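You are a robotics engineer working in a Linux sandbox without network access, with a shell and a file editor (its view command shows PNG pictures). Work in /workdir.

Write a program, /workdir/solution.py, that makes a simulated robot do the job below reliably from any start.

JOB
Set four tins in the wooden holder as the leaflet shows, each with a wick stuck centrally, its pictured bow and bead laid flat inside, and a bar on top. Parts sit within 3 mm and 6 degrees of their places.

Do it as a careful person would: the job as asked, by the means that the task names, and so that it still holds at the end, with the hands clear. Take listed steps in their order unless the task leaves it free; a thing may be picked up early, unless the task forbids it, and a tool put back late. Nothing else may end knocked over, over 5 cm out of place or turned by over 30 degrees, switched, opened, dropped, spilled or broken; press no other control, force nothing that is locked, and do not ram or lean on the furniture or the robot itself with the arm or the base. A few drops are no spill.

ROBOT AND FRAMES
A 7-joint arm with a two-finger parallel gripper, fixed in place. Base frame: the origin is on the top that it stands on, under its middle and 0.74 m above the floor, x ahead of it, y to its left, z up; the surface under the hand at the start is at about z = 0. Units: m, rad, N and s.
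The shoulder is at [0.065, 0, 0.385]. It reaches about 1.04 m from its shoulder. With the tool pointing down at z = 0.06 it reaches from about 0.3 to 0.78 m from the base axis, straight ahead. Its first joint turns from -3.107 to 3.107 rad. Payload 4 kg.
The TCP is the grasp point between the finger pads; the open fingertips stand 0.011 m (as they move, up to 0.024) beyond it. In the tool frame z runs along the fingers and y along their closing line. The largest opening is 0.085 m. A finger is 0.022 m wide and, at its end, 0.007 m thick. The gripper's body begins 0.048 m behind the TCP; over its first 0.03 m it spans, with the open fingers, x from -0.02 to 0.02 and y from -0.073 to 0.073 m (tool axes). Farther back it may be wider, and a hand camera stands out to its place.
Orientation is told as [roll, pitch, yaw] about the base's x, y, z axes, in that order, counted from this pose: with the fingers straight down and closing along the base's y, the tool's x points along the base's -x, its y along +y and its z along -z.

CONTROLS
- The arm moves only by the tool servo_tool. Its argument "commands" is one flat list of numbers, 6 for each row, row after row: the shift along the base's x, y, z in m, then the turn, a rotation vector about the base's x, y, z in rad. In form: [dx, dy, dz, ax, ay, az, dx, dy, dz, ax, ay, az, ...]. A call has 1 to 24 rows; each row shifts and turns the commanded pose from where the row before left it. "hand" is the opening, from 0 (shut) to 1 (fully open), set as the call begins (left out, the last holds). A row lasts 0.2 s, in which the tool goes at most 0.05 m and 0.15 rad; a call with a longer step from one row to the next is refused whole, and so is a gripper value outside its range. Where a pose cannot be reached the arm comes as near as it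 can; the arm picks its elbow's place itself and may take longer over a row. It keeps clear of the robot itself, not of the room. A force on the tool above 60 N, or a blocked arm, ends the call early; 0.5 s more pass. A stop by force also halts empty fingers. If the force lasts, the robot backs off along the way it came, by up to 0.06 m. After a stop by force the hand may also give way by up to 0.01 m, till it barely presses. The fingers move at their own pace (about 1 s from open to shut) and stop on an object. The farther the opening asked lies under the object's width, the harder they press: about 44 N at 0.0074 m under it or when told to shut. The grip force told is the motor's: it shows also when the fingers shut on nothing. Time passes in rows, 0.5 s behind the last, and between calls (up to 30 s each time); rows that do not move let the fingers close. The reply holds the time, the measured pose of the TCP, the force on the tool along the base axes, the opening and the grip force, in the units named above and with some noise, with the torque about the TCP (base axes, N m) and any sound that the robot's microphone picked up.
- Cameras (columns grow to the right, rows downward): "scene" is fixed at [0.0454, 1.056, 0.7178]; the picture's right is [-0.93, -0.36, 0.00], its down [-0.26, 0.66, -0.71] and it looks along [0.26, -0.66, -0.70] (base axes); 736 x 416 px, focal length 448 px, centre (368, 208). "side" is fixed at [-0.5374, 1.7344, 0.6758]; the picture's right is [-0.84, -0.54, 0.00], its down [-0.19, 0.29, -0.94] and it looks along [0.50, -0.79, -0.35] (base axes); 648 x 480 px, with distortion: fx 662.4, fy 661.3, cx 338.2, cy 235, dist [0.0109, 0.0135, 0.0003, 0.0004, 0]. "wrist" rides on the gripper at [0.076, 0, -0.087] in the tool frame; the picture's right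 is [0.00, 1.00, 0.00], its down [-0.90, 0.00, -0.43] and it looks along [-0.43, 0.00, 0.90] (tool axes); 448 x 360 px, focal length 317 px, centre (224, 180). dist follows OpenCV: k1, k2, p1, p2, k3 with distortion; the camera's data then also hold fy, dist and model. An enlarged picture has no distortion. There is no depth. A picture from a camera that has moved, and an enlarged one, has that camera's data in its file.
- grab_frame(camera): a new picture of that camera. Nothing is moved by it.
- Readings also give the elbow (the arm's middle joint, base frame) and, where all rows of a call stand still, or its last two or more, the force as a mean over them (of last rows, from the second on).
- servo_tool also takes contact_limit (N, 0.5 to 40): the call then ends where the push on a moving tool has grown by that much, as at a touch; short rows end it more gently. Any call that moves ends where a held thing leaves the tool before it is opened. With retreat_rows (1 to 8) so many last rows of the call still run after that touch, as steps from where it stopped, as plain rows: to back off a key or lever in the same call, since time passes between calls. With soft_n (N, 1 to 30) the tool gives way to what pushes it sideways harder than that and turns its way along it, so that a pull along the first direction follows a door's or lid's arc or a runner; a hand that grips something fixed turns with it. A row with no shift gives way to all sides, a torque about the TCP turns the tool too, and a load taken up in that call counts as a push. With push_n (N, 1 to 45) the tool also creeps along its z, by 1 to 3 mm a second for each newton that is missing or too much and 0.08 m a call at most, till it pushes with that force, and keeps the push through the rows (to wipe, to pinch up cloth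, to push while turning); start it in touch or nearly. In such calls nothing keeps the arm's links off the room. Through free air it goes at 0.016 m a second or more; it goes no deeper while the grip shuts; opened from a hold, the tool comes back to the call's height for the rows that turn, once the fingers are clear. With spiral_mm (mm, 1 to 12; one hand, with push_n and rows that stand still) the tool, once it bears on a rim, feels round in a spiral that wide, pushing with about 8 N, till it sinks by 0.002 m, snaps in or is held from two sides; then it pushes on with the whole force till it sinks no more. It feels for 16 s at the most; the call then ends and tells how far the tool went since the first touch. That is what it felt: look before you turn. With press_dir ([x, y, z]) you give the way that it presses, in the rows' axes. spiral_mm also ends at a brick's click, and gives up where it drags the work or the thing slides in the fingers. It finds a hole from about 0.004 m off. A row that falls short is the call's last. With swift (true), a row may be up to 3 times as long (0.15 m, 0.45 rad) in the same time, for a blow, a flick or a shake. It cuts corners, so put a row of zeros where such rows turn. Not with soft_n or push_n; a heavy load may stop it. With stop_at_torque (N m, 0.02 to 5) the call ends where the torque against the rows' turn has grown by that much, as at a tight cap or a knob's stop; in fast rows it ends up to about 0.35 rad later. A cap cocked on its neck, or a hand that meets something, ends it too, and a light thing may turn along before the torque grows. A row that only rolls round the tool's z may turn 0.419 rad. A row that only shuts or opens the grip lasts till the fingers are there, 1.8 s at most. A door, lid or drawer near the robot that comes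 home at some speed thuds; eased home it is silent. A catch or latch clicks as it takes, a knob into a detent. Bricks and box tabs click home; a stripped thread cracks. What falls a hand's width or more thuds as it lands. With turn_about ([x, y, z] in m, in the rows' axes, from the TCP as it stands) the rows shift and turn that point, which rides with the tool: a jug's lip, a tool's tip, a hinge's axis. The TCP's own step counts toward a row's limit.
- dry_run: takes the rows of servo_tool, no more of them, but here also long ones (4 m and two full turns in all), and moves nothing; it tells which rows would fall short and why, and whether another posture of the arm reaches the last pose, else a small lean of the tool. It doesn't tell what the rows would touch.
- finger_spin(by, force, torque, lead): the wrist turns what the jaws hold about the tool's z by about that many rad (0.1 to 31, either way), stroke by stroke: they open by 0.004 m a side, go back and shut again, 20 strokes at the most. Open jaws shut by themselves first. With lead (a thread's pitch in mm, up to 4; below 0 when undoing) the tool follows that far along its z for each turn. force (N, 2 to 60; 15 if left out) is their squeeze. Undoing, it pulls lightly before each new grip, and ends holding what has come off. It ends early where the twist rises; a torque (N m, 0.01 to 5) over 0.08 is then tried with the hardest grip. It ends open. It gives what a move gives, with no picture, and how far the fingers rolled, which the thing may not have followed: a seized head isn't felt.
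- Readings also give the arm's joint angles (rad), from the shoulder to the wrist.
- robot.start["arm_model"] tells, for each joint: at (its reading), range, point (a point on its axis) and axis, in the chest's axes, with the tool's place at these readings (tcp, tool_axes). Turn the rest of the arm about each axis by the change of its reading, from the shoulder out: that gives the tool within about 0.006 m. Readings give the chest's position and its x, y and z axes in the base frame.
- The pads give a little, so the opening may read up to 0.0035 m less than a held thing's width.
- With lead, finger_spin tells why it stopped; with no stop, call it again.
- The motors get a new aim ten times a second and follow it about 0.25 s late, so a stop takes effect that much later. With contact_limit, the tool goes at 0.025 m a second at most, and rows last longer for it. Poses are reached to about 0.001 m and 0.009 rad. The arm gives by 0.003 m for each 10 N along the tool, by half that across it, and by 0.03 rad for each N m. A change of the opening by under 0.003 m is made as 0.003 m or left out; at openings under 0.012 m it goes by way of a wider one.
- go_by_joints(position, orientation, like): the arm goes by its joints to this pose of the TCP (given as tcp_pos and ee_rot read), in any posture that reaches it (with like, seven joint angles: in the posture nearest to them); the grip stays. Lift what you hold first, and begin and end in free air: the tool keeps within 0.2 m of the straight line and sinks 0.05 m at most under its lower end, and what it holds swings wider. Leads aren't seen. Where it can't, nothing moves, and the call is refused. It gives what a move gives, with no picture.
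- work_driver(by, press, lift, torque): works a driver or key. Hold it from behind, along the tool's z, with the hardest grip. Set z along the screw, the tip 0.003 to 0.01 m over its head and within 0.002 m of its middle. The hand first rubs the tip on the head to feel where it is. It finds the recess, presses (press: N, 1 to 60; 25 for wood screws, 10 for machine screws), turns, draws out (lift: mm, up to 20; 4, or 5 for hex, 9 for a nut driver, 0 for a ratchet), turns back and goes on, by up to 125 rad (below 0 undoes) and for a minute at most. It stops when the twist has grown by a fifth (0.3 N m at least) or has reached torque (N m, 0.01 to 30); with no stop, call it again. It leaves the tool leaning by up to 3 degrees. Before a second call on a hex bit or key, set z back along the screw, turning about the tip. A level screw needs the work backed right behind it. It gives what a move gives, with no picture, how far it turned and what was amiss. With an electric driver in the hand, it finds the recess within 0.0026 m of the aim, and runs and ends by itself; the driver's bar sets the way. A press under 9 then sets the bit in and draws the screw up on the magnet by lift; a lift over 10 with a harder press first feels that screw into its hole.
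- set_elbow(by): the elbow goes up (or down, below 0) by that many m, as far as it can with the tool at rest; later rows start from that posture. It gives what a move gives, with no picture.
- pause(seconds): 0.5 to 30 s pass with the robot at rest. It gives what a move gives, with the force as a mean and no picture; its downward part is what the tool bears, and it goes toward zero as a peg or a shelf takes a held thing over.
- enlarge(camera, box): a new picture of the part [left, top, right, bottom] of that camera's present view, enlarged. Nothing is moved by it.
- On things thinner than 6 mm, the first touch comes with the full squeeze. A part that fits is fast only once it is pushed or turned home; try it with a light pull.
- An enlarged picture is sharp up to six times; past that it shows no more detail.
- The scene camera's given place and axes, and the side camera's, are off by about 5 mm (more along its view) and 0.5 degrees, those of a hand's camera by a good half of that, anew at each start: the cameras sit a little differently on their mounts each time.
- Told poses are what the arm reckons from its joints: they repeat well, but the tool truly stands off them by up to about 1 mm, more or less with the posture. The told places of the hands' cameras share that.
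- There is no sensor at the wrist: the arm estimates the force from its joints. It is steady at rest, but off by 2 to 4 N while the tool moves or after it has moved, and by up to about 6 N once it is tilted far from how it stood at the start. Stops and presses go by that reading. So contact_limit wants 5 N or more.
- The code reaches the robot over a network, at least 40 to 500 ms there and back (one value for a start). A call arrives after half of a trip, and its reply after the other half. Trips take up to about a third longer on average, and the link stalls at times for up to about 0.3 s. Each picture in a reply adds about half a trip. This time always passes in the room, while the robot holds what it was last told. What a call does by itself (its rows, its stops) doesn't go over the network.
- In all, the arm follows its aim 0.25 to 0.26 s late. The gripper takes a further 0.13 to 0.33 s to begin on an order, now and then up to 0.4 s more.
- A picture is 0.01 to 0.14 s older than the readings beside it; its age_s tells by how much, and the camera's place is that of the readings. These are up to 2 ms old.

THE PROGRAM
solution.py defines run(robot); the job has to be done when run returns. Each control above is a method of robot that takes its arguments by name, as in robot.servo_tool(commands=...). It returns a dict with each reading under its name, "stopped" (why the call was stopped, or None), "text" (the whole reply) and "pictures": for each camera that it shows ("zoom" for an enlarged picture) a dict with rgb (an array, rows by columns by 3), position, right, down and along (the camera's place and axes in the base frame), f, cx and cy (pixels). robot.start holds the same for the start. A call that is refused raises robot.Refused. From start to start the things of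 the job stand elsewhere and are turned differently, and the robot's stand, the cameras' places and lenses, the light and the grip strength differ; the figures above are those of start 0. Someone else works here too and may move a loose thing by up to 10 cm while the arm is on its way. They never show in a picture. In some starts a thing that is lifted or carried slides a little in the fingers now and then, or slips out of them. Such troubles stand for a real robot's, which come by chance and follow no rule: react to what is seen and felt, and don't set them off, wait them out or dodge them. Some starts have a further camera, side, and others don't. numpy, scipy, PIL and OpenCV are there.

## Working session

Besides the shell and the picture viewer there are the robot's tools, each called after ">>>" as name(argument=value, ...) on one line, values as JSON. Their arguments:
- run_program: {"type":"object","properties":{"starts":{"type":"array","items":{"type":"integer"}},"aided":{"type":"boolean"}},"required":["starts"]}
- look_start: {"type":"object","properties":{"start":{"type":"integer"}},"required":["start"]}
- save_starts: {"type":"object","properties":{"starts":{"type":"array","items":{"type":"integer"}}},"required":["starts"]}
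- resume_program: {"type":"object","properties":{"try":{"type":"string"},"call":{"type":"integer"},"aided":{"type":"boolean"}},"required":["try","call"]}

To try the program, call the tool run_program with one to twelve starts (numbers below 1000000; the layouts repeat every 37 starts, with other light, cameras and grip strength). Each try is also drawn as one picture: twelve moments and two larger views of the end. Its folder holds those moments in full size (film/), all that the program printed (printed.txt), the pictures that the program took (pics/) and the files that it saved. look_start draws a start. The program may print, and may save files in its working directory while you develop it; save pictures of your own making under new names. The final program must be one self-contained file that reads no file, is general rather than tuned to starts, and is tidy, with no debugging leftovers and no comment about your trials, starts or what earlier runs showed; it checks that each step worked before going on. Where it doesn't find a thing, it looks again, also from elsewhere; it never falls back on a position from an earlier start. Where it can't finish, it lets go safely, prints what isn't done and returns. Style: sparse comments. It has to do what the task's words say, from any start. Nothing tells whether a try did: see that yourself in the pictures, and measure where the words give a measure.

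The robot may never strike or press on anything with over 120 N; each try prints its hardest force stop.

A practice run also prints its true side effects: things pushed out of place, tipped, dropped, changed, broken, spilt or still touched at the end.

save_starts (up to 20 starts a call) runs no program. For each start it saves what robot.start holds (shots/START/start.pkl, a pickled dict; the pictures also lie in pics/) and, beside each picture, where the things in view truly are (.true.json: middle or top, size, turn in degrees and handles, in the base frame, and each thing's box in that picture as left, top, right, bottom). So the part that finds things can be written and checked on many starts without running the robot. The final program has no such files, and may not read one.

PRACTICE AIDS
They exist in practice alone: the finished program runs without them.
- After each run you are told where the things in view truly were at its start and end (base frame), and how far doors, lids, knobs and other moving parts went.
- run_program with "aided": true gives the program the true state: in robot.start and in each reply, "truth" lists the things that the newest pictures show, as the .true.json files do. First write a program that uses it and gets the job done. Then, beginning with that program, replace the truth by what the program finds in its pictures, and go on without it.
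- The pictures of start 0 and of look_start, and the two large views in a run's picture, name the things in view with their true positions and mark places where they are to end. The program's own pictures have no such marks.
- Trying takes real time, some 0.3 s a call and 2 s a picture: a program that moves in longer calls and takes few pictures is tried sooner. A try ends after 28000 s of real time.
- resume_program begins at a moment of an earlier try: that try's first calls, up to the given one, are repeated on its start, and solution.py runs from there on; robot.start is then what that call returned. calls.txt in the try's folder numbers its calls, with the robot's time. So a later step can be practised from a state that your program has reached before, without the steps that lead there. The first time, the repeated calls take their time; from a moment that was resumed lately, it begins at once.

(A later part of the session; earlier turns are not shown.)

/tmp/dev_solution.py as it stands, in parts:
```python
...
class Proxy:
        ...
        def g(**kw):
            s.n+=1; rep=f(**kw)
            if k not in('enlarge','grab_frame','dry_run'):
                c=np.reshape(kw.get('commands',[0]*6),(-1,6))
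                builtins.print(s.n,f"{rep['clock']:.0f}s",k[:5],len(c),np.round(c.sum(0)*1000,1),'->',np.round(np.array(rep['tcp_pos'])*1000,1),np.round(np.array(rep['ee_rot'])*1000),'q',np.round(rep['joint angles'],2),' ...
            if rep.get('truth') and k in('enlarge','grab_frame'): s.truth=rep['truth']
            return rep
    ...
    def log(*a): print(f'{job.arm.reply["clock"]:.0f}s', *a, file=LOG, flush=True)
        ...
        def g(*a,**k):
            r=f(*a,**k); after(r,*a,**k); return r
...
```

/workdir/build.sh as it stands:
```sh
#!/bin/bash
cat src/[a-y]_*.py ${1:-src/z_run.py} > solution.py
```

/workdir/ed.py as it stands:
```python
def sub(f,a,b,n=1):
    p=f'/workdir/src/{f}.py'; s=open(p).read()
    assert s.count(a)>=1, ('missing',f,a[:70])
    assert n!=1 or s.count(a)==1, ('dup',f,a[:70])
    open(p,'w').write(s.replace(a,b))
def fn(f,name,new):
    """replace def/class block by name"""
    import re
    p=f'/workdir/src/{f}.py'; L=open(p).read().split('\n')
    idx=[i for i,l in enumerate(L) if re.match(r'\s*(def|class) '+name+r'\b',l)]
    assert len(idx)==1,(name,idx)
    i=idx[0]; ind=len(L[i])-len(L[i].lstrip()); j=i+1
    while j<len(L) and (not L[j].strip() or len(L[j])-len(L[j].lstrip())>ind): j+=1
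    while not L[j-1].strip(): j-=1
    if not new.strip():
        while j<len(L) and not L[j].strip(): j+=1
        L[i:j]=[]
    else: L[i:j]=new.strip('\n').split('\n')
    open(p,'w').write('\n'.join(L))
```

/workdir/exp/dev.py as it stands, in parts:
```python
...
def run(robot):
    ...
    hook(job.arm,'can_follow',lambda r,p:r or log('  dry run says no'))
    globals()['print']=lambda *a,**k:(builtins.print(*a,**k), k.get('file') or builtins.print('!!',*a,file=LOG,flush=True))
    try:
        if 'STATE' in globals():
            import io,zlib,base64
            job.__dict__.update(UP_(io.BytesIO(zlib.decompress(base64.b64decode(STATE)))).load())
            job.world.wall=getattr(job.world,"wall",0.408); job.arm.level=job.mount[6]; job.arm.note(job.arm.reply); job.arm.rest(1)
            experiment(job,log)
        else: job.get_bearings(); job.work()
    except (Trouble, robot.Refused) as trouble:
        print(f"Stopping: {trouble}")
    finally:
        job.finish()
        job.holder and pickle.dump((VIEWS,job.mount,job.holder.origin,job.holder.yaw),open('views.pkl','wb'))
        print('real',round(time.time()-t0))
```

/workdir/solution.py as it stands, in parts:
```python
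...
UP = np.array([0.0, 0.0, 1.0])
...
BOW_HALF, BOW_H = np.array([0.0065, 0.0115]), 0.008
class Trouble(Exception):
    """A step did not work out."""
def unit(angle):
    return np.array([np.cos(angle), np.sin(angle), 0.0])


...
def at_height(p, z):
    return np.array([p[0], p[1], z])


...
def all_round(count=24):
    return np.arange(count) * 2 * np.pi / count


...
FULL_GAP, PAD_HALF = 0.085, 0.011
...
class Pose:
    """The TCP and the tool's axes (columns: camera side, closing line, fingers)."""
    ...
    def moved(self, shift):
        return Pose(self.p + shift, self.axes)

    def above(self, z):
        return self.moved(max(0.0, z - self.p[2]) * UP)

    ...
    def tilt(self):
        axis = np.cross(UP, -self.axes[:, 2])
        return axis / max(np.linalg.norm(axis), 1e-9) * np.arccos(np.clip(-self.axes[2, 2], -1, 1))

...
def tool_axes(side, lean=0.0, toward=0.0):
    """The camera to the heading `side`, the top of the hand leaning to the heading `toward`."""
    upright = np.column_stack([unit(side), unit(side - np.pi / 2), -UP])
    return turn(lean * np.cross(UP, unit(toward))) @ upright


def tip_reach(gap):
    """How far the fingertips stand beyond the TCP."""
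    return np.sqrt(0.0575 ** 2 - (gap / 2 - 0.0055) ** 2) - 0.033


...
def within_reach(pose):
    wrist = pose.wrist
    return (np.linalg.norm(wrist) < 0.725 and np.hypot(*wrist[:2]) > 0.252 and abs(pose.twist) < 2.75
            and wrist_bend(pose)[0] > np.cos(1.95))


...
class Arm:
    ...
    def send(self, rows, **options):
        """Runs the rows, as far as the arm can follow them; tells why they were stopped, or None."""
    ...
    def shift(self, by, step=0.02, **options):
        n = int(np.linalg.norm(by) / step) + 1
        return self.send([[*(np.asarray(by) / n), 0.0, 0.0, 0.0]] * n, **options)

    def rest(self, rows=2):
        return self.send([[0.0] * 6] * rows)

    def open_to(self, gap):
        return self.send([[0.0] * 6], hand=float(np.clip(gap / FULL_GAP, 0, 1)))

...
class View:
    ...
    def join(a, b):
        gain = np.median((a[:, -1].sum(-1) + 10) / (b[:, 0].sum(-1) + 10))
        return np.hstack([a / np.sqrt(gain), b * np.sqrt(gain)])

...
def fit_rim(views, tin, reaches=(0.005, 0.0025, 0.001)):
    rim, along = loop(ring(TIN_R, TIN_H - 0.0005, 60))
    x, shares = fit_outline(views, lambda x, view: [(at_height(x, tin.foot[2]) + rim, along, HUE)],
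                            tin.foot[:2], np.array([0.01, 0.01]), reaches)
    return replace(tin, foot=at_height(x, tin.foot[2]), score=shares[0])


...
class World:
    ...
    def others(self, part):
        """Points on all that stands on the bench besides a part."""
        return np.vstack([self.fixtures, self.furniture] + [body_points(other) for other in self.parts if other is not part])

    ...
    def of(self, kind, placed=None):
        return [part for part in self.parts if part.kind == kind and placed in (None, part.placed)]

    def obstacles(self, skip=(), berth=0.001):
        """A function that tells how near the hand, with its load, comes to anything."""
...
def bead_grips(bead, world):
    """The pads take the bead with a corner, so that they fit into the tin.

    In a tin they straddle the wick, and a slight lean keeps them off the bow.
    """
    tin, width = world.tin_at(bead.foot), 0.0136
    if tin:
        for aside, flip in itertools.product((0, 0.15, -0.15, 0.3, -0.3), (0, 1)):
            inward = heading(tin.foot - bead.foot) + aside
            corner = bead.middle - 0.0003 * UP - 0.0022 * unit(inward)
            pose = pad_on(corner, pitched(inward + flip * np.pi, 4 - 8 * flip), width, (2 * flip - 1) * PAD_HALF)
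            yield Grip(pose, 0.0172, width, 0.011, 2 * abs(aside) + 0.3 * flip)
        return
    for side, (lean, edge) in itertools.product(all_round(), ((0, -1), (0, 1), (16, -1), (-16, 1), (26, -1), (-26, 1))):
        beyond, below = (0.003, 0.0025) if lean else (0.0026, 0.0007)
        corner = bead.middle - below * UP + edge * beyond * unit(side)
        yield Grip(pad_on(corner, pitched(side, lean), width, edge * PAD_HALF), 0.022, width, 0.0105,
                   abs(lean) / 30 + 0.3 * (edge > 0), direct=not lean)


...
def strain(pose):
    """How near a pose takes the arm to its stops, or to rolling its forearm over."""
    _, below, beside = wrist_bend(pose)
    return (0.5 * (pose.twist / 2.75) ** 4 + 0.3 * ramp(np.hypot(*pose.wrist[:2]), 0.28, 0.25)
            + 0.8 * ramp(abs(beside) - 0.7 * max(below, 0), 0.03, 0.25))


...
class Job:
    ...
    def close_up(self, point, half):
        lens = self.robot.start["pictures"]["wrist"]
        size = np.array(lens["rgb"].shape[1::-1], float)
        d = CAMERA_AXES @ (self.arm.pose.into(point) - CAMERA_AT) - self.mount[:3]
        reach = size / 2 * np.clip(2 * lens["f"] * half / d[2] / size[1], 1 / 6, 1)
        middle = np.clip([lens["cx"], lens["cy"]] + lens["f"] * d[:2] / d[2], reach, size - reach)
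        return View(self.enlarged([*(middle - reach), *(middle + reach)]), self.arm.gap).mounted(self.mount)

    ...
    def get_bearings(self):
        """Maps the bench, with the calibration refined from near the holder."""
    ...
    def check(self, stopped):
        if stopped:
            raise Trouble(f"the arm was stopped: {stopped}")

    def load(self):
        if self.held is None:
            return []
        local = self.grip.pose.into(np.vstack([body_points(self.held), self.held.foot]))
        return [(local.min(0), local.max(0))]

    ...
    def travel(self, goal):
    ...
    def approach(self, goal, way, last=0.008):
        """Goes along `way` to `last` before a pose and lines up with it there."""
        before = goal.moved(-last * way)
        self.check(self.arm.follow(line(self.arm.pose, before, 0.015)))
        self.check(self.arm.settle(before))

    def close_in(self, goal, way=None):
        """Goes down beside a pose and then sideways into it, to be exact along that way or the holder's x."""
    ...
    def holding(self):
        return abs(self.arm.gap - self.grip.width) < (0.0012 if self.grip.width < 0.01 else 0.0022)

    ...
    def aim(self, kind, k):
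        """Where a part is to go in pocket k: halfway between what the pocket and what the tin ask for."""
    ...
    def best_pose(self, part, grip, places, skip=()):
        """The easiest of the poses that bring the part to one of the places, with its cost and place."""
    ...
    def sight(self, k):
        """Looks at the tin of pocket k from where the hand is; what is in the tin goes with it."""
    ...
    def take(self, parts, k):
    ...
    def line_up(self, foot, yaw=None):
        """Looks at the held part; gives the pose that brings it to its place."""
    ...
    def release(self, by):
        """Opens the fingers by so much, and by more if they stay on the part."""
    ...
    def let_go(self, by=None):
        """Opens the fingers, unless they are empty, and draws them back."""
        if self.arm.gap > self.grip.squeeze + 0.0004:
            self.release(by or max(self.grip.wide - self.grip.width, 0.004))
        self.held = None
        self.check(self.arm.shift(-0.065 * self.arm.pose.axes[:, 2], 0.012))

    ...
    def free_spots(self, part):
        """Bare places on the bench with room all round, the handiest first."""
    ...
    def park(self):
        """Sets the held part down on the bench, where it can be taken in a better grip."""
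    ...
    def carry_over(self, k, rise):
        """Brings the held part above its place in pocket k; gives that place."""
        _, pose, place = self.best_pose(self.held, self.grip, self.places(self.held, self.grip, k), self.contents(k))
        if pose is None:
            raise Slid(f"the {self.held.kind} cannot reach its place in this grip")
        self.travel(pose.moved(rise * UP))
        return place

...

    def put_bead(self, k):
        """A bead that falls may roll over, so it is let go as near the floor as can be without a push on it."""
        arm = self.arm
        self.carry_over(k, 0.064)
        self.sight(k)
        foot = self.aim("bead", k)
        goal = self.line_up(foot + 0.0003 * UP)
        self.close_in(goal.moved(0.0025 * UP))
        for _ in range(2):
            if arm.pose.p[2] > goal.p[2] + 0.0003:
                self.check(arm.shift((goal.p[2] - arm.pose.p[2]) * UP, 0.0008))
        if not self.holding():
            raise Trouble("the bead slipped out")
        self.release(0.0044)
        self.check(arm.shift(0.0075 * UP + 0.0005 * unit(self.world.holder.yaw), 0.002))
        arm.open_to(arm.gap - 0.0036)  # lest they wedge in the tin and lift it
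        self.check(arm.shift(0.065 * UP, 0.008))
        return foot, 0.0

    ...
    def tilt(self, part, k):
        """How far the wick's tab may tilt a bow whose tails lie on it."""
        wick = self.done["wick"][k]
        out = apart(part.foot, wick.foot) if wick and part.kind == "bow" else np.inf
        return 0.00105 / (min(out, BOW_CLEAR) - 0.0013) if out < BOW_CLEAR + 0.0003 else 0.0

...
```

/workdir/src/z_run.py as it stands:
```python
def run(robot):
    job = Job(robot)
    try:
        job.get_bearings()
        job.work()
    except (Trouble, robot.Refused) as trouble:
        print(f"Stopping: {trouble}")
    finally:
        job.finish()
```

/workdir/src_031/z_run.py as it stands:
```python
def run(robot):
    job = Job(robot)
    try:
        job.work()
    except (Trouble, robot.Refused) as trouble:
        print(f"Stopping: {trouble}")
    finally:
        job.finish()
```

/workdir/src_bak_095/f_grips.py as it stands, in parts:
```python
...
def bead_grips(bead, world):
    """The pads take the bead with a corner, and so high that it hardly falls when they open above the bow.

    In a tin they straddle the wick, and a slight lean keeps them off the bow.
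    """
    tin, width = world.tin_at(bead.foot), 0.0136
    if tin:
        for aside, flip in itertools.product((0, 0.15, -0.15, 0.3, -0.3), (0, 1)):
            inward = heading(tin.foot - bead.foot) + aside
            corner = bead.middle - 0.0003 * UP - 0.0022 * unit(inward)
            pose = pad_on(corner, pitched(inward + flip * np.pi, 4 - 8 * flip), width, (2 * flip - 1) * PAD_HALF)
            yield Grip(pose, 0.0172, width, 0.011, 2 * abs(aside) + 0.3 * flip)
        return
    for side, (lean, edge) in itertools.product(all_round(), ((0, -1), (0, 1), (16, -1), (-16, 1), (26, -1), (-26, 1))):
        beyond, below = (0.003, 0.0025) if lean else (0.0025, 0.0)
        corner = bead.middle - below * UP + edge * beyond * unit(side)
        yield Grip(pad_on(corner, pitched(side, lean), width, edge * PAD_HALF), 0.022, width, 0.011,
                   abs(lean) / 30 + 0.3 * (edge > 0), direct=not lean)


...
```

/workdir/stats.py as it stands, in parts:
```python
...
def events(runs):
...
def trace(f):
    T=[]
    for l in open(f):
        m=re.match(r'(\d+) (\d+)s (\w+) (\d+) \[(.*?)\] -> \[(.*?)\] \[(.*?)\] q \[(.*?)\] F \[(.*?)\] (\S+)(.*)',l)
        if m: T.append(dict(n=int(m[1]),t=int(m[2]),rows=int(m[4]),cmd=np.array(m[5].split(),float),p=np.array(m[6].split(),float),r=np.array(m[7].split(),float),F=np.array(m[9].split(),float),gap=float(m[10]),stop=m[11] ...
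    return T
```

```bash
cd /workdir && cat > beads3.py <<'E'
from stats import *
def go(runs,rise):
  for r,t,k,acts,a,b in events(runs):
    if acts and acts[-1]=='bead' and 'bead' in b and 'bow' in a:
        T=trace(f'runs/{r}/trace.txt'); t=int(t[:-1])
        i=max(j for j,x in enumerate(T) if x['t']<=t and abs(x['cmd'][2]-rise)<0.01)
        L=[l for l in open(f'runs/{r}/log.txt') if l[0].isdigit() and t-70<int(l.split('s')[0])<=t and 'look #' in l]
        tin=np.array(re.search(r'tin \[(.*?)\]',[l for l in L if ' tin [' in l][-1])[1].split(),float)
        m=[l for l in open(f'runs/{r}/log.txt') if 'mount' in l][-1]; g=re.search(r'mount \[(.*?)\] \[(.*?)\] (\S+)',m)
        lev=float(g[1].split()[6]); o=np.array(g[2].split(),float); y=np.radians(float(g[3])); R=np.array([[np.cos(y),np.sin(y)],[-np.sin(y),np.cos(y)]])
        j=i-1
        while T[j-1]['gap']>0.0150: j-=1
        pre=T[j-1]; post=T[i-1]
        rel=R@(pre['p'][:2]-o[:2])-tin[:2]
        C=open(f'runs/{r}/calls.txt').read().split('\n'); tm={int(re.findall(r'\d+',c)[0]):float(re.findall(r'\d+\.\d+',c)[0]) for c in C if re.findall(r'\d+\.\d+',c) and c.strip()[0].isdigit()}; dur=[round(tm[T[q]['n']]-tm[T[q]['n']-1],1) for q in (j,j+1,i+1)]
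        f=lambda v:'(%4.1f,%4.1f)'%tuple(v[:2])
        print(r[-2:],t,k,dur[0],'tip',round(pre['p'][2]-lev-24.5-8,1),'rel',f(rel),'gaps',*[round(T[q]['gap']*1000,1) for q in range(j-1,i+3)],'mv',f(R@(post['p']-pre['p'])[:2]),f(R@(T[i]['p']-post['p'])[:2]),'dtin',f(b['tin']-a['tin']),'dbow',f(b['bow']-b['tin']-a['bow']+a['tin']),'bead',f(b['bead']-b['tin']),'TIP' if b['bead'][3]>9 else '')
if __name__=='__main__': go(sys.argv[2:],float(sys.argv[1]))
E
python beads3.py 7.5 101; echo; python beads3.py 5.5 095
```

```text
20 2574 0 1.6 tip 6.7 rel (-4.8,-0.3) gaps 14.4 19.2 19.2 19.2 15.4 15.4 mv ( 0.0, 0.1) (-0.3,-0.1) dtin (-0.0, 0.0) dbow ( 1.7,-0.7) bead (-14.6,-3.9) TIP
20 2856 0 1.8 tip 8.0 rel (-2.7, 0.4) gaps 14.4 19.2 19.2 19.2 15.4 15.4 mv (-0.1, 0.0) (-1.1,-0.6) dtin ( 0.0,-0.1) dbow ( 0.1,-1.0) bead (-13.6,-0.2) 
20 3256 0 1.2 tip 6.2 rel (-5.0,-0.1) gaps 14.4 18.9 18.9 19.2 16.0 16.0 mv ( 0.1,-0.0) ( 0.2,-0.0) dtin ( 0.2, 0.1) dbow ( 0.6, 0.4) bead (-14.6, 4.0) TIP
20 3464 0 1.6 tip 6.3 rel (-5.2,-0.2) gaps 14.4 18.9 18.9 19.2 15.4 15.4 mv ( 0.2,-0.1) (-0.3,-0.5) dtin ( 0.1, 0.4) dbow ( 1.7, 1.3) bead (-13.5,-0.5) 
20 3646 0 1.7 tip 6.6 rel (-4.4,-1.0) gaps 14.1 18.9 18.9 18.9 15.7 15.7 mv (-0.0,-0.2) (-0.1,-0.1) dtin ( 0.0,-0.1) dbow ( 0.7,-1.4) bead (-15.8,-2.9) TIP
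20 3865 0 1.8 tip 8.0 rel (-6.9, 0.4) gaps 14.4 18.2 18.2 19.2 16.0 16.0 mv ( 2.0,-0.7) (-0.6,-0.3) dtin ( 0.0,-0.4) dbow ( 2.9, 0.7) bead (-13.7, 0.7) 
21 1029 0 1.5 tip 6.4 rel (-5.8, 0.1) gaps 14.0 18.0 18.0 18.8 14.8 14.8 mv ( 0.3, 0.0) (-0.2,-0.4) dtin (-0.2,-0.0) dbow ( 0.1,-0.6) bead (-13.8, 0.4) 
21 1087 1 1.9 tip 6.3 rel (-6.4,-0.2) gaps 14.4 17.6 17.6 17.6 13.6 13.6 mv ( 0.9, 0.3) (-0.2,-1.1) dtin (-0.5,-0.2) dbow ( 1.1,-0.8) bead (-15.0,-5.6) TIP
21 1300 1 1.8 tip 6.5 rel (-5.4, 0.7) gaps 14.4 18.4 18.4 18.4 14.4 14.4 mv ( 0.0,-0.1) ( 0.5, 0.4) dtin (-0.3, 0.9) dbow ( 0.1,-0.4) bead (-13.9, 0.6) 
21 1348 2 1.8 tip 6.4 rel (-4.3,-0.2) gaps 14.4 18.4 18.4 18.4 14.4 14.4 mv (-0.1,-0.1) ( 0.4,-0.2) dtin ( 0.2, 0.0) dbow ( 0.6,-0.8) bead (-12.4,-4.6) TIP
21 1511 2 1.9 tip 7.0 rel (-3.4, 0.3) gaps 14.0 18.0 18.0 18.0 14.0 14.0 mv ( 0.0, 0.0) (-0.3,-0.0) dtin ( 0.1,-0.1) dbow ( 0.5, 1.0) bead (-12.9, 0.2) 
21 1757 2 1.7 tip 6.9 rel (-5.1, 0.2) gaps 14.4 18.4 18.4 18.4 14.4 14.4 mv ( 0.1, 0.1) ( 0.2,-0.2) dtin ( 0.0, 0.1) dbow (-0.3, 0.5) bead (-15.9,-1.5) TIP
21 2103 2 1.4 tip 7.3 rel (-4.5,-0.1) gaps 14.4 18.4 18.4 18.4 13.2 13.6 mv ( 0.1, 0.2) ( 0.2, 0.1) dtin ( 0.3, 0.2) dbow ( 1.8,-0.3) bead (-13.6,-2.6) TIP
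21 2866 2 1.5 tip 6.5 rel (-4.8, 0.1) gaps 14.4 18.4 18.4 18.4 13.6 13.6 mv ( 0.0, 0.0) ( 0.9,-0.1) dtin ( 0.7,-0.3) dbow ( 0.1,-0.4) bead (-11.0, 8.8) TIP
21 3063 2 1.8 tip 7.1 rel (-5.1,-0.5) gaps 13.6 18.0 18.0 18.0 13.2 13.2 mv ( 0.0, 0.0) ( 0.1, 0.3) dtin (-0.5,-0.2) dbow ( 0.6,-0.1) bead (-14.1,-5.2) TIP
21 3235 2 1.5 tip 7.1 rel (-4.8,-0.1) gaps 14.0 18.0 18.4 18.4 14.4 14.4 mv ( 0.0,-0.1) ( 0.3, 0.5) dtin (-0.1, 0.0) dbow ( 0.6, 0.6) bead (-14.6,-5.5) TIP
21 3440 2 1.4 tip 6.8 rel (-5.8, 0.0) gaps 13.6 17.6 17.6 17.6 13.6 13.6 mv ( 0.0,-0.1) ( 0.5, 0.2) dtin (-0.6,-0.2) dbow ( 0.1, 0.2) bead (-13.9,-0.6) 
21 3482 3 1.7 tip 6.9 rel (-5.4,-0.1) gaps 14.0 18.4 18.4 18.8 15.6 15.6 mv (-0.0, 0.1) ( 0.1,-0.4) dtin (-0.6,-0.1) dbow ( 0.9, 1.4) bead (-15.9,-3.3) TIP
21 3742 3 1.5 tip 6.4 rel (-4.8, 0.8) gaps 14.0 18.4 18.4 18.4 14.4 14.4 mv (-0.0, 0.1) ( 0.0,-0.2) dtin ( 1.5, 0.9) dbow (-0.1, 1.0) bead (-12.6,-4.9) TIP
21 3963 3 1.7 tip 6.7 rel (-5.4, 0.2) gaps 14.4 18.4 18.4 18.4 14.4 14.4 mv (-0.0, 0.1) ( 0.3, 0.4) dtin (-0.6,-0.0) dbow ( 0.7, 0.4) bead (-13.0,-0.1) 
21 4170 3 1.7 tip 6.3 rel (-5.6, 0.4) gaps 13.6 17.6 17.6 17.6 13.6 13.6 mv ( 0.1,-0.1) ( 0.3,-0.5) dtin ( 0.2,-0.2) dbow ( 0.5,-0.7) bead (-13.1, 4.9) TIP
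21 4472 3 1.4 tip 5.9 rel (-5.0,-0.4) gaps 14.0 17.6 17.6 18.0 14.0 14.0 mv ( 0.3, 0.2) ( 0.6, 0.0) dtin ( 0.2,-0.0) dbow ( 0.8,-1.4) bead (-15.4,-3.9) TIP
21 4889 3 1.8 tip 6.9 rel (-5.4, 0.5) gaps 14.4 18.0 18.0 18.0 13.2 13.2 mv ( 0.1, 0.1) (-0.1,-0.5) dtin ( 0.4,-0.2) dbow ( 0.3,-1.1) bead (-16.0,-1.9) TIP
22 928 0 1.5 tip 6.9 rel (-6.5,-0.0) gaps 13.5 17.5 17.5 17.5 13.5 13.5 mv ( 0.0,-0.1) (-0.0, 0.3) dtin (-0.2,-0.2) dbow ( 0.7,-0.8) bead (-14.4,-0.4) 
22 964 1 1.2 tip 6.9 rel (-5.9,-0.5) gaps 13.5 17.5 17.5 17.5 13.5 13.5 mv (-0.1, 0.1) (-0.2,-0.1) dtin (-0.5,-0.2) dbow ( 1.1, 0.5) bead (-14.4,-0.5) 
22 1005 2 1.5 tip 6.8 rel (-7.0, 0.9) gaps 13.5 17.5 17.5 17.5 13.5 13.5 mv ( 0.1, 0.1) ( 0.5, 0.5) dtin (-0.8, 0.7) dbow ( 0.1,-0.4) bead (-15.3, 0.5) 
22 1113 2 1.6 tip 6.8 rel (-5.3,-0.0) gaps 13.9 18.2 18.2 18.2 15.2 15.2 mv (-0.1,-0.1) ( 0.7, 0.3) dtin (-0.0,-0.1) dbow ( 0.3,-0.2) bead (-14.2,-0.1) 
22 1162 3 2.3 tip 8.3 rel (-4.9,-0.7) gaps 14.5 19.1 19.1 19.1 15.2 15.2 mv ( 0.1,-0.3) ( 0.6, 1.1) dtin (-0.8, 0.1) dbow ( 2.1,-0.7) bead (-14.0, 0.8) TIP
22 1434 3 1.2 tip 6.5 rel (-5.5,-0.4) gaps 14.5 18.8 18.8 18.8 13.5 13.5 mv (-0.0, 0.1) ( 0.6,-0.1) dtin ( 0.2,-0.3) dbow ( 1.5,-2.1) bead (-16.1, 1.9) TIP
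22 1676 3 1.6 tip 8.0 rel (-5.5, 1.1) gaps 14.5 19.1 19.1 19.1 15.2 15.2 mv ( 0.0, 0.0) ( 0.5,-0.1) dtin (-0.0, 1.1) dbow ( 0.7, 0.2) bead (-13.5, 0.8) 
24 1819 0 1.4 tip 6.3 rel (-4.1, 0.9) gaps 14.5 18.5 18.5 18.5 13.5 13.5 mv (-0.1,-0.1) ( 0.9,-0.1) dtin ( 1.1, 0.6) dbow ( 1.1,-0.7) bead (-15.7,-3.1) TIP
24 1962 0 1.4 tip 7.5 rel (-3.8, 0.5) gaps 13.5 17.5 17.5 17.5 13.5 13.5 mv (-0.4,-0.3) ( 1.3,-0.1) dtin ( 0.0,-0.2) dbow ( 0.0,-0.1) bead (-13.5, 0.3) 
24 2012 1 1.7 tip 6.7 rel (-4.9,-0.1) gaps 13.5 17.5 17.5 17.5 13.5 13.5 mv ( 0.0,-0.1) ( 0.4,-0.1) dtin ( 0.0, 0.0) dbow ( 0.9,-0.0) bead (-15.7,-3.2) TIP
24 2249 1 1.9 tip 6.6 rel (-5.0,-0.2) gaps 13.5 17.5 17.5 17.5 13.5 13.5 mv ( 0.3, 0.3) (-0.3, 0.1) dtin (-0.1,-0.0) dbow ( 1.0, 0.2) bead (-16.2,-1.1) TIP
24 2506 1 1.7 tip 6.1 rel (-4.8, 0.5) gaps 14.5 18.5 18.5 19.2 15.2 15.2 mv ( 0.2,-0.2) ( 0.2, 0.8) dtin ( 0.7, 0.7) dbow ( 0.9, 2.5) bead (-15.5, 4.7) TIP
24 3021 1 1.2 tip 8.3 rel (-3.9, 1.6) gaps 14.5 18.5 18.5 19.2 15.2 15.2 mv (-0.6,-1.6) (-0.0, 1.1) dtin ( 0.1, 0.6) dbow (-1.6, 9.5) bead (-15.9, 3.2) TIP
25 2634 0 1.7 tip 8.2 rel (-4.5, 0.4) gaps 14.0 18.9 18.9 18.9 15.6 15.6 mv (-0.2,-0.2) ( 0.3,-0.0) dtin ( 0.3, 0.8) dbow ( 0.2, 0.6) bead (-13.9,-0.8) 
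25 2690 1 2.4 tip 8.8 rel (-2.4,-1.3) gaps 14.0 17.9 17.9 18.4 15.2 15.2 mv (-0.1,-0.5) (-1.7, 0.6) dtin ( 0.3,-0.6) dbow ( 1.3,-2.9) bead (-16.2,-0.3) TIP
25 3816 1 1.7 tip 6.9 rel (-3.3,-0.5) gaps 14.0 17.9 17.9 17.9 14.0 14.0 mv (-0.0,-0.1) ( 0.1,-0.1) dtin (-0.1, 0.1) dbow ( 1.6,-0.2) bead (-13.0,-0.4) 
25 4002 1 2.5 tip 8.4 rel (-4.5,-0.2) gaps 13.6 18.4 18.4 18.4 14.5 14.5 mv ( 0.1,-0.3) ( 0.6,-0.8) dtin ( 0.2,-0.3) dbow ( 0.5, 1.7) bead (-16.0,-3.2) TIP

t1 1729 0 1.8 tip 10.0 rel (-4.9, 0.7) gaps 12.9 16.8 16.8 16.8 12.9 12.9 mv ( 0.2,-0.2) ( 0.2,-0.4) dtin ( 0.1,-0.0) dbow ( 0.0,-0.0) bead (-14.2,-0.4) 
14 1015 0 1.2 tip 8.7 rel (-7.3, 0.1) gaps 13.3 17.2 17.2 17.2 14.0 14.0 mv ( 0.1, 0.2) ( 1.0, 0.3) dtin (-0.0,-0.1) dbow ( 0.1, 0.6) bead (-15.0,-0.2) 
14 1060 1 1.2 tip 10.1 rel (-5.8, 0.1) gaps 12.9 16.8 16.8 16.8 12.9 12.9 mv (-0.1,-0.1) ( 0.7,-0.5) dtin (-0.2,-0.2) dbow ( 1.0,-0.1) bead (-14.3, 0.6) 
14 1095 2 1.3 tip 9.0 rel (-5.7, 0.3) gaps 12.9 16.8 16.8 16.8 12.9 12.9 mv ( 0.1, 0.1) ( 0.8, 0.5) dtin (-0.3, 0.5) dbow ( 0.3, 0.4) bead (-13.7,-0.5) 
14 1139 3 1.0 tip 10.1 rel (-5.8, 0.8) gaps 12.5 16.4 16.4 16.4 12.5 12.5 mv ( 0.1,-0.1) ( 0.0,-0.3) dtin ( 0.1, 0.0) dbow ( 1.4,-0.3) bead (-14.2, 0.4) 
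14 1325 3 1.5 tip 9.0 rel (-6.2, 0.7) gaps 12.9 16.8 16.8 16.8 12.9 12.9 mv ( 0.1, 0.0) ( 0.0,-0.9) dtin ( 0.1,-0.0) dbow ( 0.1, 0.1) bead (-13.6, 0.2) 
16 1172 0 1.5 tip 9.9 rel (-4.5, 0.5) gaps 12.5 16.3 16.3 16.3 12.5 12.5 mv ( 0.1, 0.1) ( 0.5,-0.5) dtin ( 0.1,-0.1) dbow ( 0.0,-0.0) bead (-14.3, 1.0) 
16 1280 1 1.6 tip 9.6 rel (-4.8, 0.2) gaps 13.7 17.1 17.1 17.1 13.3 13.3 mv ( 0.1, 0.1) ( 0.7,-0.1) dtin ( 0.3,-0.1) dbow ( 0.6,-0.5) bead (-13.9, 1.6) 
16 1437 1 1.8 tip 9.3 rel (-4.7, 0.4) gaps 13.7 17.1 17.1 17.1 13.3 13.3 mv ( 0.1, 0.0) (-0.2, 0.4) dtin ( 0.2, 0.1) dbow ( 0.4, 0.4) bead (-15.3, 4.7) TIP
16 1754 1 1.6 tip 9.6 rel (-5.0,-0.1) gaps 13.7 17.5 17.5 17.5 13.7 13.7 mv ( 0.1,-0.1) ( 0.9,-0.1) dtin ( 0.2, 0.1) dbow (-0.1, 0.0) bead (-14.6, 0.6) 
16 1803 2 1.5 tip 9.5 rel (-5.0,-1.0) gaps 13.3 17.1 17.1 17.1 13.3 13.3 mv (-0.0, 0.1) (-0.4, 0.1) dtin (-0.4,-0.7) dbow ( 0.3, 0.1) bead (-13.6, 1.5) 
16 1935 3 1.6 tip 9.3 rel (-5.8,-0.1) gaps 13.3 17.1 17.1 17.1 13.3 13.3 mv ( 0.1, 0.1) ( 1.1, 0.1) dtin (-0.2,-0.3) dbow ( 1.4, 0.1) bead (-14.7, 0.9) 
16 2063 3 1.5 tip 9.1 rel (-4.2, 1.0) gaps 13.3 16.7 16.7 16.7 12.9 12.9 mv ( 0.0, 0.0) ( 0.2, 0.1) dtin ( 0.1,-0.0) dbow (-0.0, 0.0) bead (-13.6, 1.7) 
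18 1110 0 1.3 tip 8.6 rel (-6.7, 0.3) gaps 12.8 16.8 16.8 16.8 12.8 12.8 mv ( 0.5, 0.3) ( 0.8,-0.6) dtin ( 0.1,-0.1) dbow ( 0.1,-0.0) bead (-14.2, 1.3) 
18 1146 1 1.2 tip 9.1 rel (-5.7, 0.6) gaps 12.8 16.4 16.4 16.8 13.6 13.6 mv ( 0.0, 0.0) ( 0.8,-0.5) dtin (-0.0, 0.0) dbow (-0.0,-0.0) bead (-14.4,-0.1) 
18 1184 2 1.5 tip 10.3 rel (-6.3, 0.1) gaps 12.8 16.8 16.8 16.8 13.6 13.6 mv ( 0.6,-0.9) ( 0.1, 0.4) dtin (-0.7, 0.1) dbow ( 0.2,-0.1) bead (-15.5,-3.7) TIP
18 1320 2 1.6 tip 8.8 rel (-6.6, 0.5) gaps 12.8 16.8 16.8 16.8 12.8 12.8 mv ( 0.1, 0.0) (-0.2,-0.1) dtin (-0.5,-0.0) dbow ( 0.6,-0.3) bead (-15.8,-2.5) TIP
18 1494 2 1.2 tip 9.2 rel (-6.1, 0.0) gaps 13.2 16.8 16.8 16.8 12.8 12.8 mv ( 0.3, 0.0) ( 0.3, 0.0) dtin ( 0.4, 0.2) dbow ( 0.1, 0.1) bead (-14.7,-0.5) 
18 1531 3 1.2 tip 9.9 rel (-6.6,-0.3) gaps 13.2 16.8 16.8 16.8 12.8 12.8 mv (-0.1,-0.0) ( 0.6, 0.3) dtin ( 0.1, 0.1) dbow ( 0.1, 0.1) bead (-14.3, 0.3) 
t4 943 0 1.2 tip 9.4 rel (-5.0,-0.7) gaps 13.3 17.1 17.1 17.1 13.3 13.3 mv ( 0.2, 0.0) ( 0.2, 0.1) dtin (-0.1,-0.1) dbow (-0.0, 0.0) bead (-13.8, 0.1) 
t4 982 1 1.5 tip 9.7 rel (-5.3, 0.2) gaps 13.3 17.1 17.1 17.1 13.3 13.3 mv ( 0.0, 0.0) ( 0.9,-0.1) dtin (-0.6,-0.2) dbow ( 0.8, 0.9) bead (-15.7, 2.6) TIP
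t4 1293 1 1.2 tip 9.7 rel (-5.5,-0.0) gaps 12.9 16.7 16.7 16.7 12.9 12.9 mv ( 0.3, 0.0) ( 0.9,-0.9) dtin ( 0.7,-0.2) dbow ( 0.1, 0.1) bead (-15.1, 0.7) 
t4 1328 2 1.2 tip 9.2 rel (-5.5,-0.2) gaps 13.3 17.1 17.1 17.1 13.3 13.3 mv ( 0.2, 0.1) ( 0.2, 0.0) dtin ( 0.1, 0.0) dbow ( 0.3, 0.4) bead (-13.5,-0.4) 
t4 1362 3 1.5 tip 9.6 rel (-4.8,-0.9) gaps 13.3 17.1 17.1 17.1 13.3 13.3 mv ( 0.0, 0.0) ( 0.6, 0.5) dtin (-0.5,-0.3) dbow ( 0.2, 0.5) bead (-15.9,-2.9) TIP
t4 1497 3 1.2 tip 9.8 rel (-5.0,-0.6) gaps 13.3 17.1 17.1 17.1 13.3 13.3 mv (-0.2,-0.5) ( 0.6, 0.6) dtin ( 0.1, 0.0) dbow ( 0.0,-0.0) bead (-14.8,-0.5) 
```

```bash
cd /workdir && python - <<'E'
from ed import *
fn('g_job','put_bead','''
    def put_bead(self, k):
        """The fingers stay just above the bow. With the tin's wall close behind them, they open by the least they can."""
        arm = self.arm
        self.carry_over(k, 0.064)
        self.sight(k)
        foot = self.aim("bead", k)
        goal = self.line_up(foot + 0.001 * UP)
        over_bow = BOW_H + 0.0012 + 0.0005 * bool(self.tilt(self.done["bow"][k], k))
        self.close_in(goal.above(foot[2] + over_bow + tip_reach(arm.gap)))
        if not self.holding():
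            raise Trouble("the bead slipped out")
        self.release(0.004)
        self.check(arm.shift(0.0055 * UP + 0.0005 * unit(self.world.holder.yaw), 0.002))
        arm.open_to(arm.gap - 0.0036)  # lest they wedge in the tin and lift it
        self.check(arm.shift(0.065 * UP, 0.008))
        return foot, 0.0
''')
sub('f_grips','''else (0.0026, 0.0007)''','''else (0.0025, -0.0009)''')
sub('f_grips','''0.022, width, 0.0105,''','''0.022, width if lean else 0.0131, 0.0105,''')
sub('f_grips','''    """The pads take the bead with a corner, so that they fit into the tin.
''','''    """The pads take the bead with a corner, and so high that it hardly falls when they open above the bow.
''')
E
cat > exp/swing2.py <<'E'
def experiment(job, log):
    job.get_bearings()
    arm=job.arm; w=job.world
    job.take(w.of('tin',placed=False),None); tin=job.held
    # the roomiest handy place
    spots=job.free_spots(tin)[:60]; tree=cKDTree(w.others(tin)[:,:2])
    spot=max(spots,key=lambda s:tree.query(s[:2])[0])
    _,pose,_=job.best_pose(tin,job.grip,[(at_height(spot,0.0007),a) for a in all_round(12)],[tin])
    job.travel(pose.moved(0.03*UP)); job.approach(pose,-UP,0.0); tin.foot=at_height(spot,0); job.let_go()
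    for _ in range(3):
        job.take(w.of('bar',placed=False),None)
        if job.grip.direct: break
        job.park()
    bar=job.held; z=job.grip.pose.p[2]+0.0005
    cl=w.obstacles([bar,tin]); opts=[]
    for side in all_round():
        for s in (1,-1):
            axes=tool_axes(side); y=s*axes[:,1]; p=Pose(at_height(tin.foot-0.056*y,z),axes)
            if within_reach(p): opts.append((min(min(cl(p.moved(d*y),0.02,job.load()) for d in (0,0.03,0.06)),tree.query((tin.foot+0.04*y)[:2])[0]-0.029)-0.01*strain(p),p,y))
    _,p,y=max(opts,key=lambda o:o[0])
    job.travel(p.moved(0.04*UP)); job.approach(p,-UP,0.0); job.held=None
    def see():
        s=fit_rim([job.close_up(tin.middle,0.04)],tin); tin.foot=s.foot; return s.foot@y
    see(); see(); t0_=see()
    for _ in range(8):
        arm.shift(0.002*y,0.001)
        if see()-t0_>0.001: break
    off=tin.foot@y-arm.pose.p@y
    res={}
    for n in range(54):
        mode=n%6
        arm.open_to(0.0123 if mode==2 else 0.0105); arm.rest(1); g=arm.gap
        if g<0.0125: print('lost'); break
        arm.shift((tin.foot@y-off+0.0007-arm.pose.p@y)*y+(z-arm.pose.p[2])*UP,0.001); p=arm.pose.p@y
        arm.shift(-0.0031*y,0.001)
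        was=see(); s=was-off-arm.pose.p@y; t=arm.reply['clock']; arm.rest(1); base=arm.reply['clock']-t; t=arm.reply['clock']
        if mode in(0,2): arm.open_to(g+0.004)
        elif mode==1: arm.send([[0,0,0.0004,0,0,0]],hand=(g+0.004)/FULL_GAP)
        elif mode==3: arm.open_to(g+0.003)
        elif mode==4: arm.open_to(g+0.0002); arm.open_to(g+0.0035)
        elif mode==5: arm.send([[0,0,0.0006,0,0,0],[0,0,-0.0006,0,0,0]]*3,hand=(g+0.004)/FULL_GAP)
        t=arm.reply['clock']-t-base; a=arm.gap; arm.rest(3)
        d=see()-was
        res.setdefault(mode,[]).append(f"{(a-g)*1e3:.1f}>{(arm.gap-g)*1e3:.1f}/{t:.1f}s c{(s-(arm.gap-g)/2)*1e3:.1f}:{d*1000:.1f}"+'*'*int(d>0.0003))
    for m in res: log('R',m,' | '.join(res[m]))
    arm.open_to(0.02); arm.shift(0.05*UP)
E
./build.sh exp/dev.py; sed -i 's/        else: job.get_bearings(); job.work()/        else: experiment(job,log)/' solution.py; cat exp/swing2.py >> solution.py
```

```text
(no output)
```

>>> run_program(starts=[0,2,14], aided=true)

```text
start 0: the program ran to its end; ended at 868 s after 664 calls; force stops 0; side effects: none; picture: runs/102_start0/film.png
truly, at the start (base frame, m): unwicked tin middle [0.212, 0.672, 0.013], turned -129.0 degrees; tabbed wick middle [0.19, 0.301, 0.027], turned -136.0 degrees; puffy black bow middle [0.251, 0.247, 0.008], turned -80.0 degrees; large yellow bead middle [0.209, 0.201, 0.011], turned -90.0 degrees; wick bar middle [0.468, 0.701, 0.006], turned 145.0 degrees; unwicked tin middle [0.073, 0.474, 0.013], turned 24.0 degrees; tabbed wick middle [0.37, 0.261, 0.027], turned 70.0 degrees; puffy red bow middle [0.167, 0.247, 0.008], turned -105.0 degrees; large green bead middle [0.293, 0.201, 0.011], turned -90.0 degrees; wick bar middle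 [0.348, 0.554, 0.006], turned -97.0 degrees; unwicked tin middle [0.39, 0.443, 0.013], turned 142.0 degrees; tabbed wick middle [0.391, 0.089, 0.027], turned -164.0 degrees; puffy blue bow middle [0.293, 0.247, 0.008], turned -90.0 degrees; large pink bead middle [0.167, 0.201, 0.011], turned -90.0 degrees; wick bar middle [0.25, 0.568, 0.006], turned 98.0 degrees; unwicked tin middle [0.072, 0.671, 0.013], turned -63.0 degrees
truly, at the end (base frame, m): unwicked tin middle [0.212, 0.672, 0.013], turned -129.0 degrees; tabbed wick middle [0.19, 0.301, 0.027], turned -136.0 degrees; puffy black bow middle [0.251, 0.247, 0.008], turned -80.0 degrees; large yellow bead middle [0.209, 0.201, 0.011], turned -90.0 degrees; wick bar middle [0.468, 0.701, 0.006], turned 145.0 degrees; unwicked tin middle [0.073, 0.474, 0.013], turned 24.0 degrees; tabbed wick middle [0.37, 0.261, 0.027], turned 70.0 degrees; puffy red bow middle [0.167, 0.247, 0.008], turned -105.0 degrees; large green bead middle [0.293, 0.201, 0.011], turned -90.0 degrees; wick bar middle [-0.039, 0.364, 0.006], turned -90.0 degrees; unwicked tin middle [0.39, 0.443, 0.013], turned 142.0 degrees; tabbed wick middle [0.391, 0.089, 0.027], turned -164.0 degrees; puffy blue bow middle [0.293, 0.247, 0.008], turned -90.0 degrees; large pink bead middle [0.167, 0.201, 0.011], turned -90.0 degrees; wick bar middle [0.25, 0.568, 0.006], turned 98.0 degrees; unwicked tin middle [-0.093, 0.361, 0.013], turned -69.0 degrees
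Not done: tin 1, tin 2, tin 3, tin 4, wick 1, wick 2, wick 3, wick 4, bow 1, bow 2, bow 3, bow 4, bead 1, bead 2, bead 3, bead 4, bar 1, bar 2, bar 3, bar 4
real 423

start 2: the program ran to its end; ended at 252 s after 162 calls; force stops 0; side effects: none; picture: runs/102_start2/film.png
truly, at the start (base frame, m): unwicked tin middle [0.422, 0.375, 0.013], turned 77.0 degrees; tabbed wick middle [0.578, -0.079, 0.027], turned 75.0 degrees; puffy black bow middle [0.423, -0.003, 0.008], turned -125.0 degrees; large yellow bead middle [0.361, -0.006, 0.011], turned -135.0 degrees; wick bar middle [0.72, 0.2, 0.006], turned -70.0 degrees; unwicked tin middle [0.398, 0.268, 0.013], turned -130.0 degrees; tabbed wick middle [0.399, -0.202, 0.027], turned 80.0 degrees; puffy red bow middle [0.364, 0.056, 0.008], turned -150.0 degrees; large green bead middle [0.42, -0.065, 0.011], turned -135.0 degrees; wick bar middle [0.757, 0.31, 0.006], turned -50.0 degrees; unwicked tin middle [0.333, 0.181, 0.013], turned 45.0 degrees; tabbed wick middle [0.311, -0.115, 0.027], turned 52.0 degrees; puffy blue bow middle [0.453, -0.033, 0.008], turned -135.0 degrees; large pink bead middle [0.331, 0.024, 0.011], turned -135.0 degrees; wick bar middle [0.502, 0.302, 0.006], turned 0.0 degrees; unwicked tin middle [0.677, 0.081, 0.013], turned -135.0 degrees
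truly, at the end (base frame, m): unwicked tin middle [0.52, 0.455, 0.013], turned 76.0 degrees; tabbed wick middle [0.578, -0.079, 0.027], turned 75.0 degrees; puffy black bow middle [0.423, -0.003, 0.008], turned -125.0 degrees; large yellow bead middle [0.361, -0.006, 0.011], turned -135.0 degrees; wick bar middle [0.72, 0.2, 0.006], turned -70.0 degrees; unwicked tin middle [0.398, 0.268, 0.013], turned -130.0 degrees; tabbed wick middle [0.399, -0.202, 0.027], turned 80.0 degrees; puffy red bow middle [0.364, 0.056, 0.008], turned -150.0 degrees; large green bead middle [0.42, -0.065, 0.011], turned -135.0 degrees; wick bar middle [0.757, 0.31, 0.006], turned -50.0 degrees; unwicked tin middle [0.333, 0.181, 0.013], turned 45.0 degrees; tabbed wick middle [0.311, -0.115, 0.027], turned 52.0 degrees; puffy blue bow middle [0.453, -0.033, 0.008], turned -135.0 degrees; large pink bead middle [0.331, 0.024, 0.011], turned -135.0 degrees; wick bar middle [0.419, 0.358, 0.006], turned 11.0 degrees; unwicked tin middle [0.677, 0.081, 0.013], turned -135.0 degrees
Stopping: the grip on a bar failed
Not done: tin 1, tin 2, tin 3, tin 4, wick 1, wick 2, wick 3, wick 4, bow 1, bow 2, bow 3, bow 4, bead 1, bead 2, bead 3, bead 4, bar 1, bar 2, bar 3, bar 4
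real 111

start 14: the program ran to its end; ended at 682 s after 669 calls; force stops 0; side effects: none; picture: runs/102_start14/film.png
truly, at the start (base frame, m): unwicked tin middle [0.047, 0.62, 0.013], turned 115.0 degrees; tabbed wick middle [0.336, 0.468, 0.027], turned 153.0 degrees; puffy black bow middle [0.238, 0.354, 0.008], turned -76.0 degrees; large yellow bead middle [0.199, 0.304, 0.011], turned -86.0 degrees; wick bar middle [0.447, 0.789, 0.006], turned -23.0 degrees; unwicked tin middle [0.229, 0.656, 0.013], turned 42.0 degrees; tabbed wick middle [0.363, 0.386, 0.027], turned -54.0 degrees; puffy red bow middle [0.154, 0.347, 0.008], turned -101.0 degrees; large green bead middle [0.283, 0.311, 0.011], turned -86.0 degrees; wick bar middle [0.342, 0.763, 0.006], turned 145.0 degrees; unwicked tin middle [0.23, 0.765, 0.013], turned 118.0 degrees; tabbed wick middle [0.347, 0.285, 0.027], turned 100.0 degrees; puffy blue bow middle [0.28, 0.357, 0.008], turned -86.0 degrees; large pink bead middle [0.157, 0.301, 0.011], turned -86.0 degrees; wick bar middle [0.366, 0.687, 0.006], turned 176.0 degrees; unwicked tin middle [0.064, 0.795, 0.013], turned -168.0 degrees
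truly, at the end (base frame, m): unwicked tin middle [0.047, 0.62, 0.013], turned 115.0 degrees; puffy black bow middle [0.238, 0.354, 0.008], turned -76.0 degrees; large yellow bead middle [0.199, 0.304, 0.011], turned -86.0 degrees; wick bar middle [0.447, 0.789, 0.006], turned -23.0 degrees; unwicked tin middle [-0.063, 0.444, 0.013], turned 66.0 degrees; tabbed wick middle [0.363, 0.386, 0.027], turned -54.0 degrees; puffy red bow middle [0.154, 0.347, 0.008], turned -101.0 degrees; large green bead middle [0.283, 0.311, 0.011], turned -86.0 degrees; wick bar middle [0.342, 0.763, 0.006], turned 145.0 degrees; unwicked tin middle [0.23, 0.765, 0.013], turned 118.0 degrees; tabbed wick middle [0.347, 0.285, 0.027], turned 100.0 degrees; puffy blue bow middle [0.28, 0.357, 0.008], turned -86.0 degrees; large pink bead middle [0.157, 0.301, 0.011], turned -86.0 degrees; wick bar middle [0.366, 0.687, 0.006], turned 176.0 degrees; unwicked tin middle [0.064, 0.795, 0.013], turned -168.0 degrees; tabbed wick middle [0.395, 0.435, 0.027], turned -131.0 degrees
Not done: tin 1, tin 2, tin 3, tin 4, wick 1, wick 2, wick 3, wick 4, bow 1, bow 2, bow 3, bow 4, bead 1, bead 2, bead 3, bead 4, bar 1, bar 2, bar 3, bar 4
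real 367
```

```bash
cd /workdir; grep -h " R " runs/102_start*/log.txt | sort -k3,3 -s | cut -d' ' -f3-
```

```text
0 3.6>3.6/0.0s c0.9:0.0 | 3.6>3.6/0.4s c1.2:0.0 | 3.6>3.6/0.4s c1.5:1.1* | 3.6>3.6/0.1s c0.7:1.5* | 3.6>3.6/-0.1s c0.5:0.7* | 3.6>3.6/-0.1s c1.1:0.1 | 3.6>3.6/0.2s c0.2:0.2 | 4.4>4.4/0.2s c0.4:0.0 | 3.6>3.6/0.0s c0.6:0.1
0 3.5>3.5/0.4s c0.6:-0.3 | 3.5>3.5/0.4s c1.8:0.1 | 3.5>3.5/0.3s c0.3:0.7* | 3.5>3.5/0.5s c1.7:-0.4 | 3.5>3.5/0.6s c1.6:1.4* | 3.5>3.5/0.6s c1.7:1.5* | 3.5>3.5/0.5s c1.7:1.3* | 3.5>3.5/0.3s c1.3:-0.1 | 3.5>3.5/0.6s c0.0:1.3*
1 3.6>3.6/0.2s c1.0:1.8* | 3.6>3.6/0.1s c0.8:0.6* | 3.6>3.6/-0.1s c1.3:-0.0 | 3.6>3.6/-0.1s c1.7:0.6* | 3.6>3.6/0.0s c0.8:2.0* | 3.6>3.6/0.3s c0.6:2.1* | 3.6>3.6/0.3s c-0.0:2.4* | 3.6>3.6/0.2s c0.9:0.9* | 3.6>3.6/-0.2s c0.6:-0.2
1 3.5>3.5/0.3s c1.8:-0.1 | 3.5>3.5/0.6s c0.0:1.3* | 3.5>3.5/0.6s c-0.1:0.3* | 3.5>3.5/0.6s c1.7:1.3* | 3.5>3.5/0.2s c0.9:0.1 | 3.5>3.5/0.6s c1.0:2.3* | 3.5>3.5/0.1s c1.4:0.1 | 3.5>3.5/0.3s c-0.9:0.1 | 3.5>3.5/0.3s c1.2:-0.1
2 3.6>3.6/0.2s c0.3:1.6* | 3.6>3.6/0.2s c-0.3:1.4* | 3.6>3.6/0.0s c1.3:-0.0 | 3.6>3.6/-0.2s c0.7:-0.0 | 3.6>3.6/-0.1s c1.1:-0.1 | 3.6>3.6/-0.1s c1.3:0.1 | 3.6>3.6/0.3s c-0.9:3.2* | 3.6>3.6/-0.1s c0.1:-0.2 | 3.6>3.6/-0.2s c0.2:-0.1
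2 3.5>3.5/0.6s c1.6:-0.0 | 3.5>3.5/0.5s c0.6:1.6* | 3.5>3.5/0.4s c1.7:1.6* | 3.5>3.5/0.3s c1.1:0.0 | 3.5>3.5/0.6s c-0.1:0.7* | 3.5>3.5/0.6s c-0.8:1.5* | 3.5>3.5/0.1s c1.4:-0.1 | 3.5>3.5/0.6s c0.4:0.8* | 3.5>3.5/0.2s c-0.4:-0.1
3 2.7>2.7/0.0s c1.3:2.0* | 2.7>2.7/-0.1s c1.2:-0.1 | 2.7>2.7/0.0s c1.1:-0.2 | 2.7>2.7/0.0s c1.6:-0.0 | 2.7>2.7/0.0s c0.4:-0.0 | 2.7>2.7/-0.0s c0.5:1.5* | 2.7>2.7/0.5s c2.2:0.9* | 2.4>2.4/0.0s c1.7:1.6* | 2.7>2.7/0.1s c1.9:0.9*
3 2.8>2.8/0.4s c1.7:1.5* | 2.4>2.4/0.4s c1.7:1.8* | 2.4>2.4/0.4s c0.5:0.6* | 2.4>2.4/0.4s c0.6:-0.0 | 2.4>2.4/0.4s c1.6:-0.0 | 2.4>2.4/0.2s c1.5:0.7* | 2.4>2.4/0.4s c1.6:1.2* | 2.4>2.4/0.4s c1.2:0.0 | 2.4>2.4/0.3s c1.8:-0.0
4 3.6>3.6/2.2s c-1.0:3.9* | 4.0>4.0/1.8s c1.3:1.4* | 3.6>3.6/1.6s c1.5:1.5* | 3.6>3.6/1.7s c1.6:1.4* | 4.0>4.0/1.8s c0.3:2.4* | 3.6>3.6/1.7s c1.2:1.7* | 4.0>4.0/2.2s c1.1:1.6* | 4.0>4.0/1.6s c1.1:1.7* | 4.0>4.0/1.5s c0.7:2.0*
4 3.9>3.9/1.8s c0.4:2.1* | 3.9>3.9/2.1s c2.1:0.9* | 3.5>3.5/1.9s c1.8:1.1* | 3.5>3.5/1.7s c-0.1:2.2* | 3.5>3.5/1.8s c1.4:1.2* | 3.9>3.9/1.9s c1.6:1.3* | 3.5>3.5/1.8s c-0.0:2.0* | 3.5>3.5/1.6s c0.4:1.1* | 3.5>3.5/1.8s c1.5:1.6*
5 3.6>3.6/1.2s c0.8:0.4* | 3.6>3.6/0.7s c0.3:1.4* | 3.6>3.6/0.6s c1.1:1.7* | 3.6>3.6/0.9s c1.5:1.3* | 3.6>3.6/0.9s c1.1:1.2* | 3.6>3.6/0.9s c0.8:1.9* | 3.6>3.6/1.4s c0.5:0.1 | 3.6>3.6/1.0s c0.9:-0.0 | 3.6>3.6/0.9s c0.8:1.9*
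5 3.5>3.5/1.3s c1.7:0.1 | 3.5>3.5/1.1s c1.3:0.0 | 3.5>3.5/1.5s c0.1:-0.0 | 3.5>3.5/1.1s c1.1:0.0 | 3.5>3.5/1.1s c1.9:-0.0 | 3.5>3.5/1.3s c2.1:-0.0 | 3.5>3.5/1.1s c1.0:-0.1 | 3.5>3.5/1.3s c0.4:0.0 | 3.5>3.5/1.1s c1.6:1.3*
```

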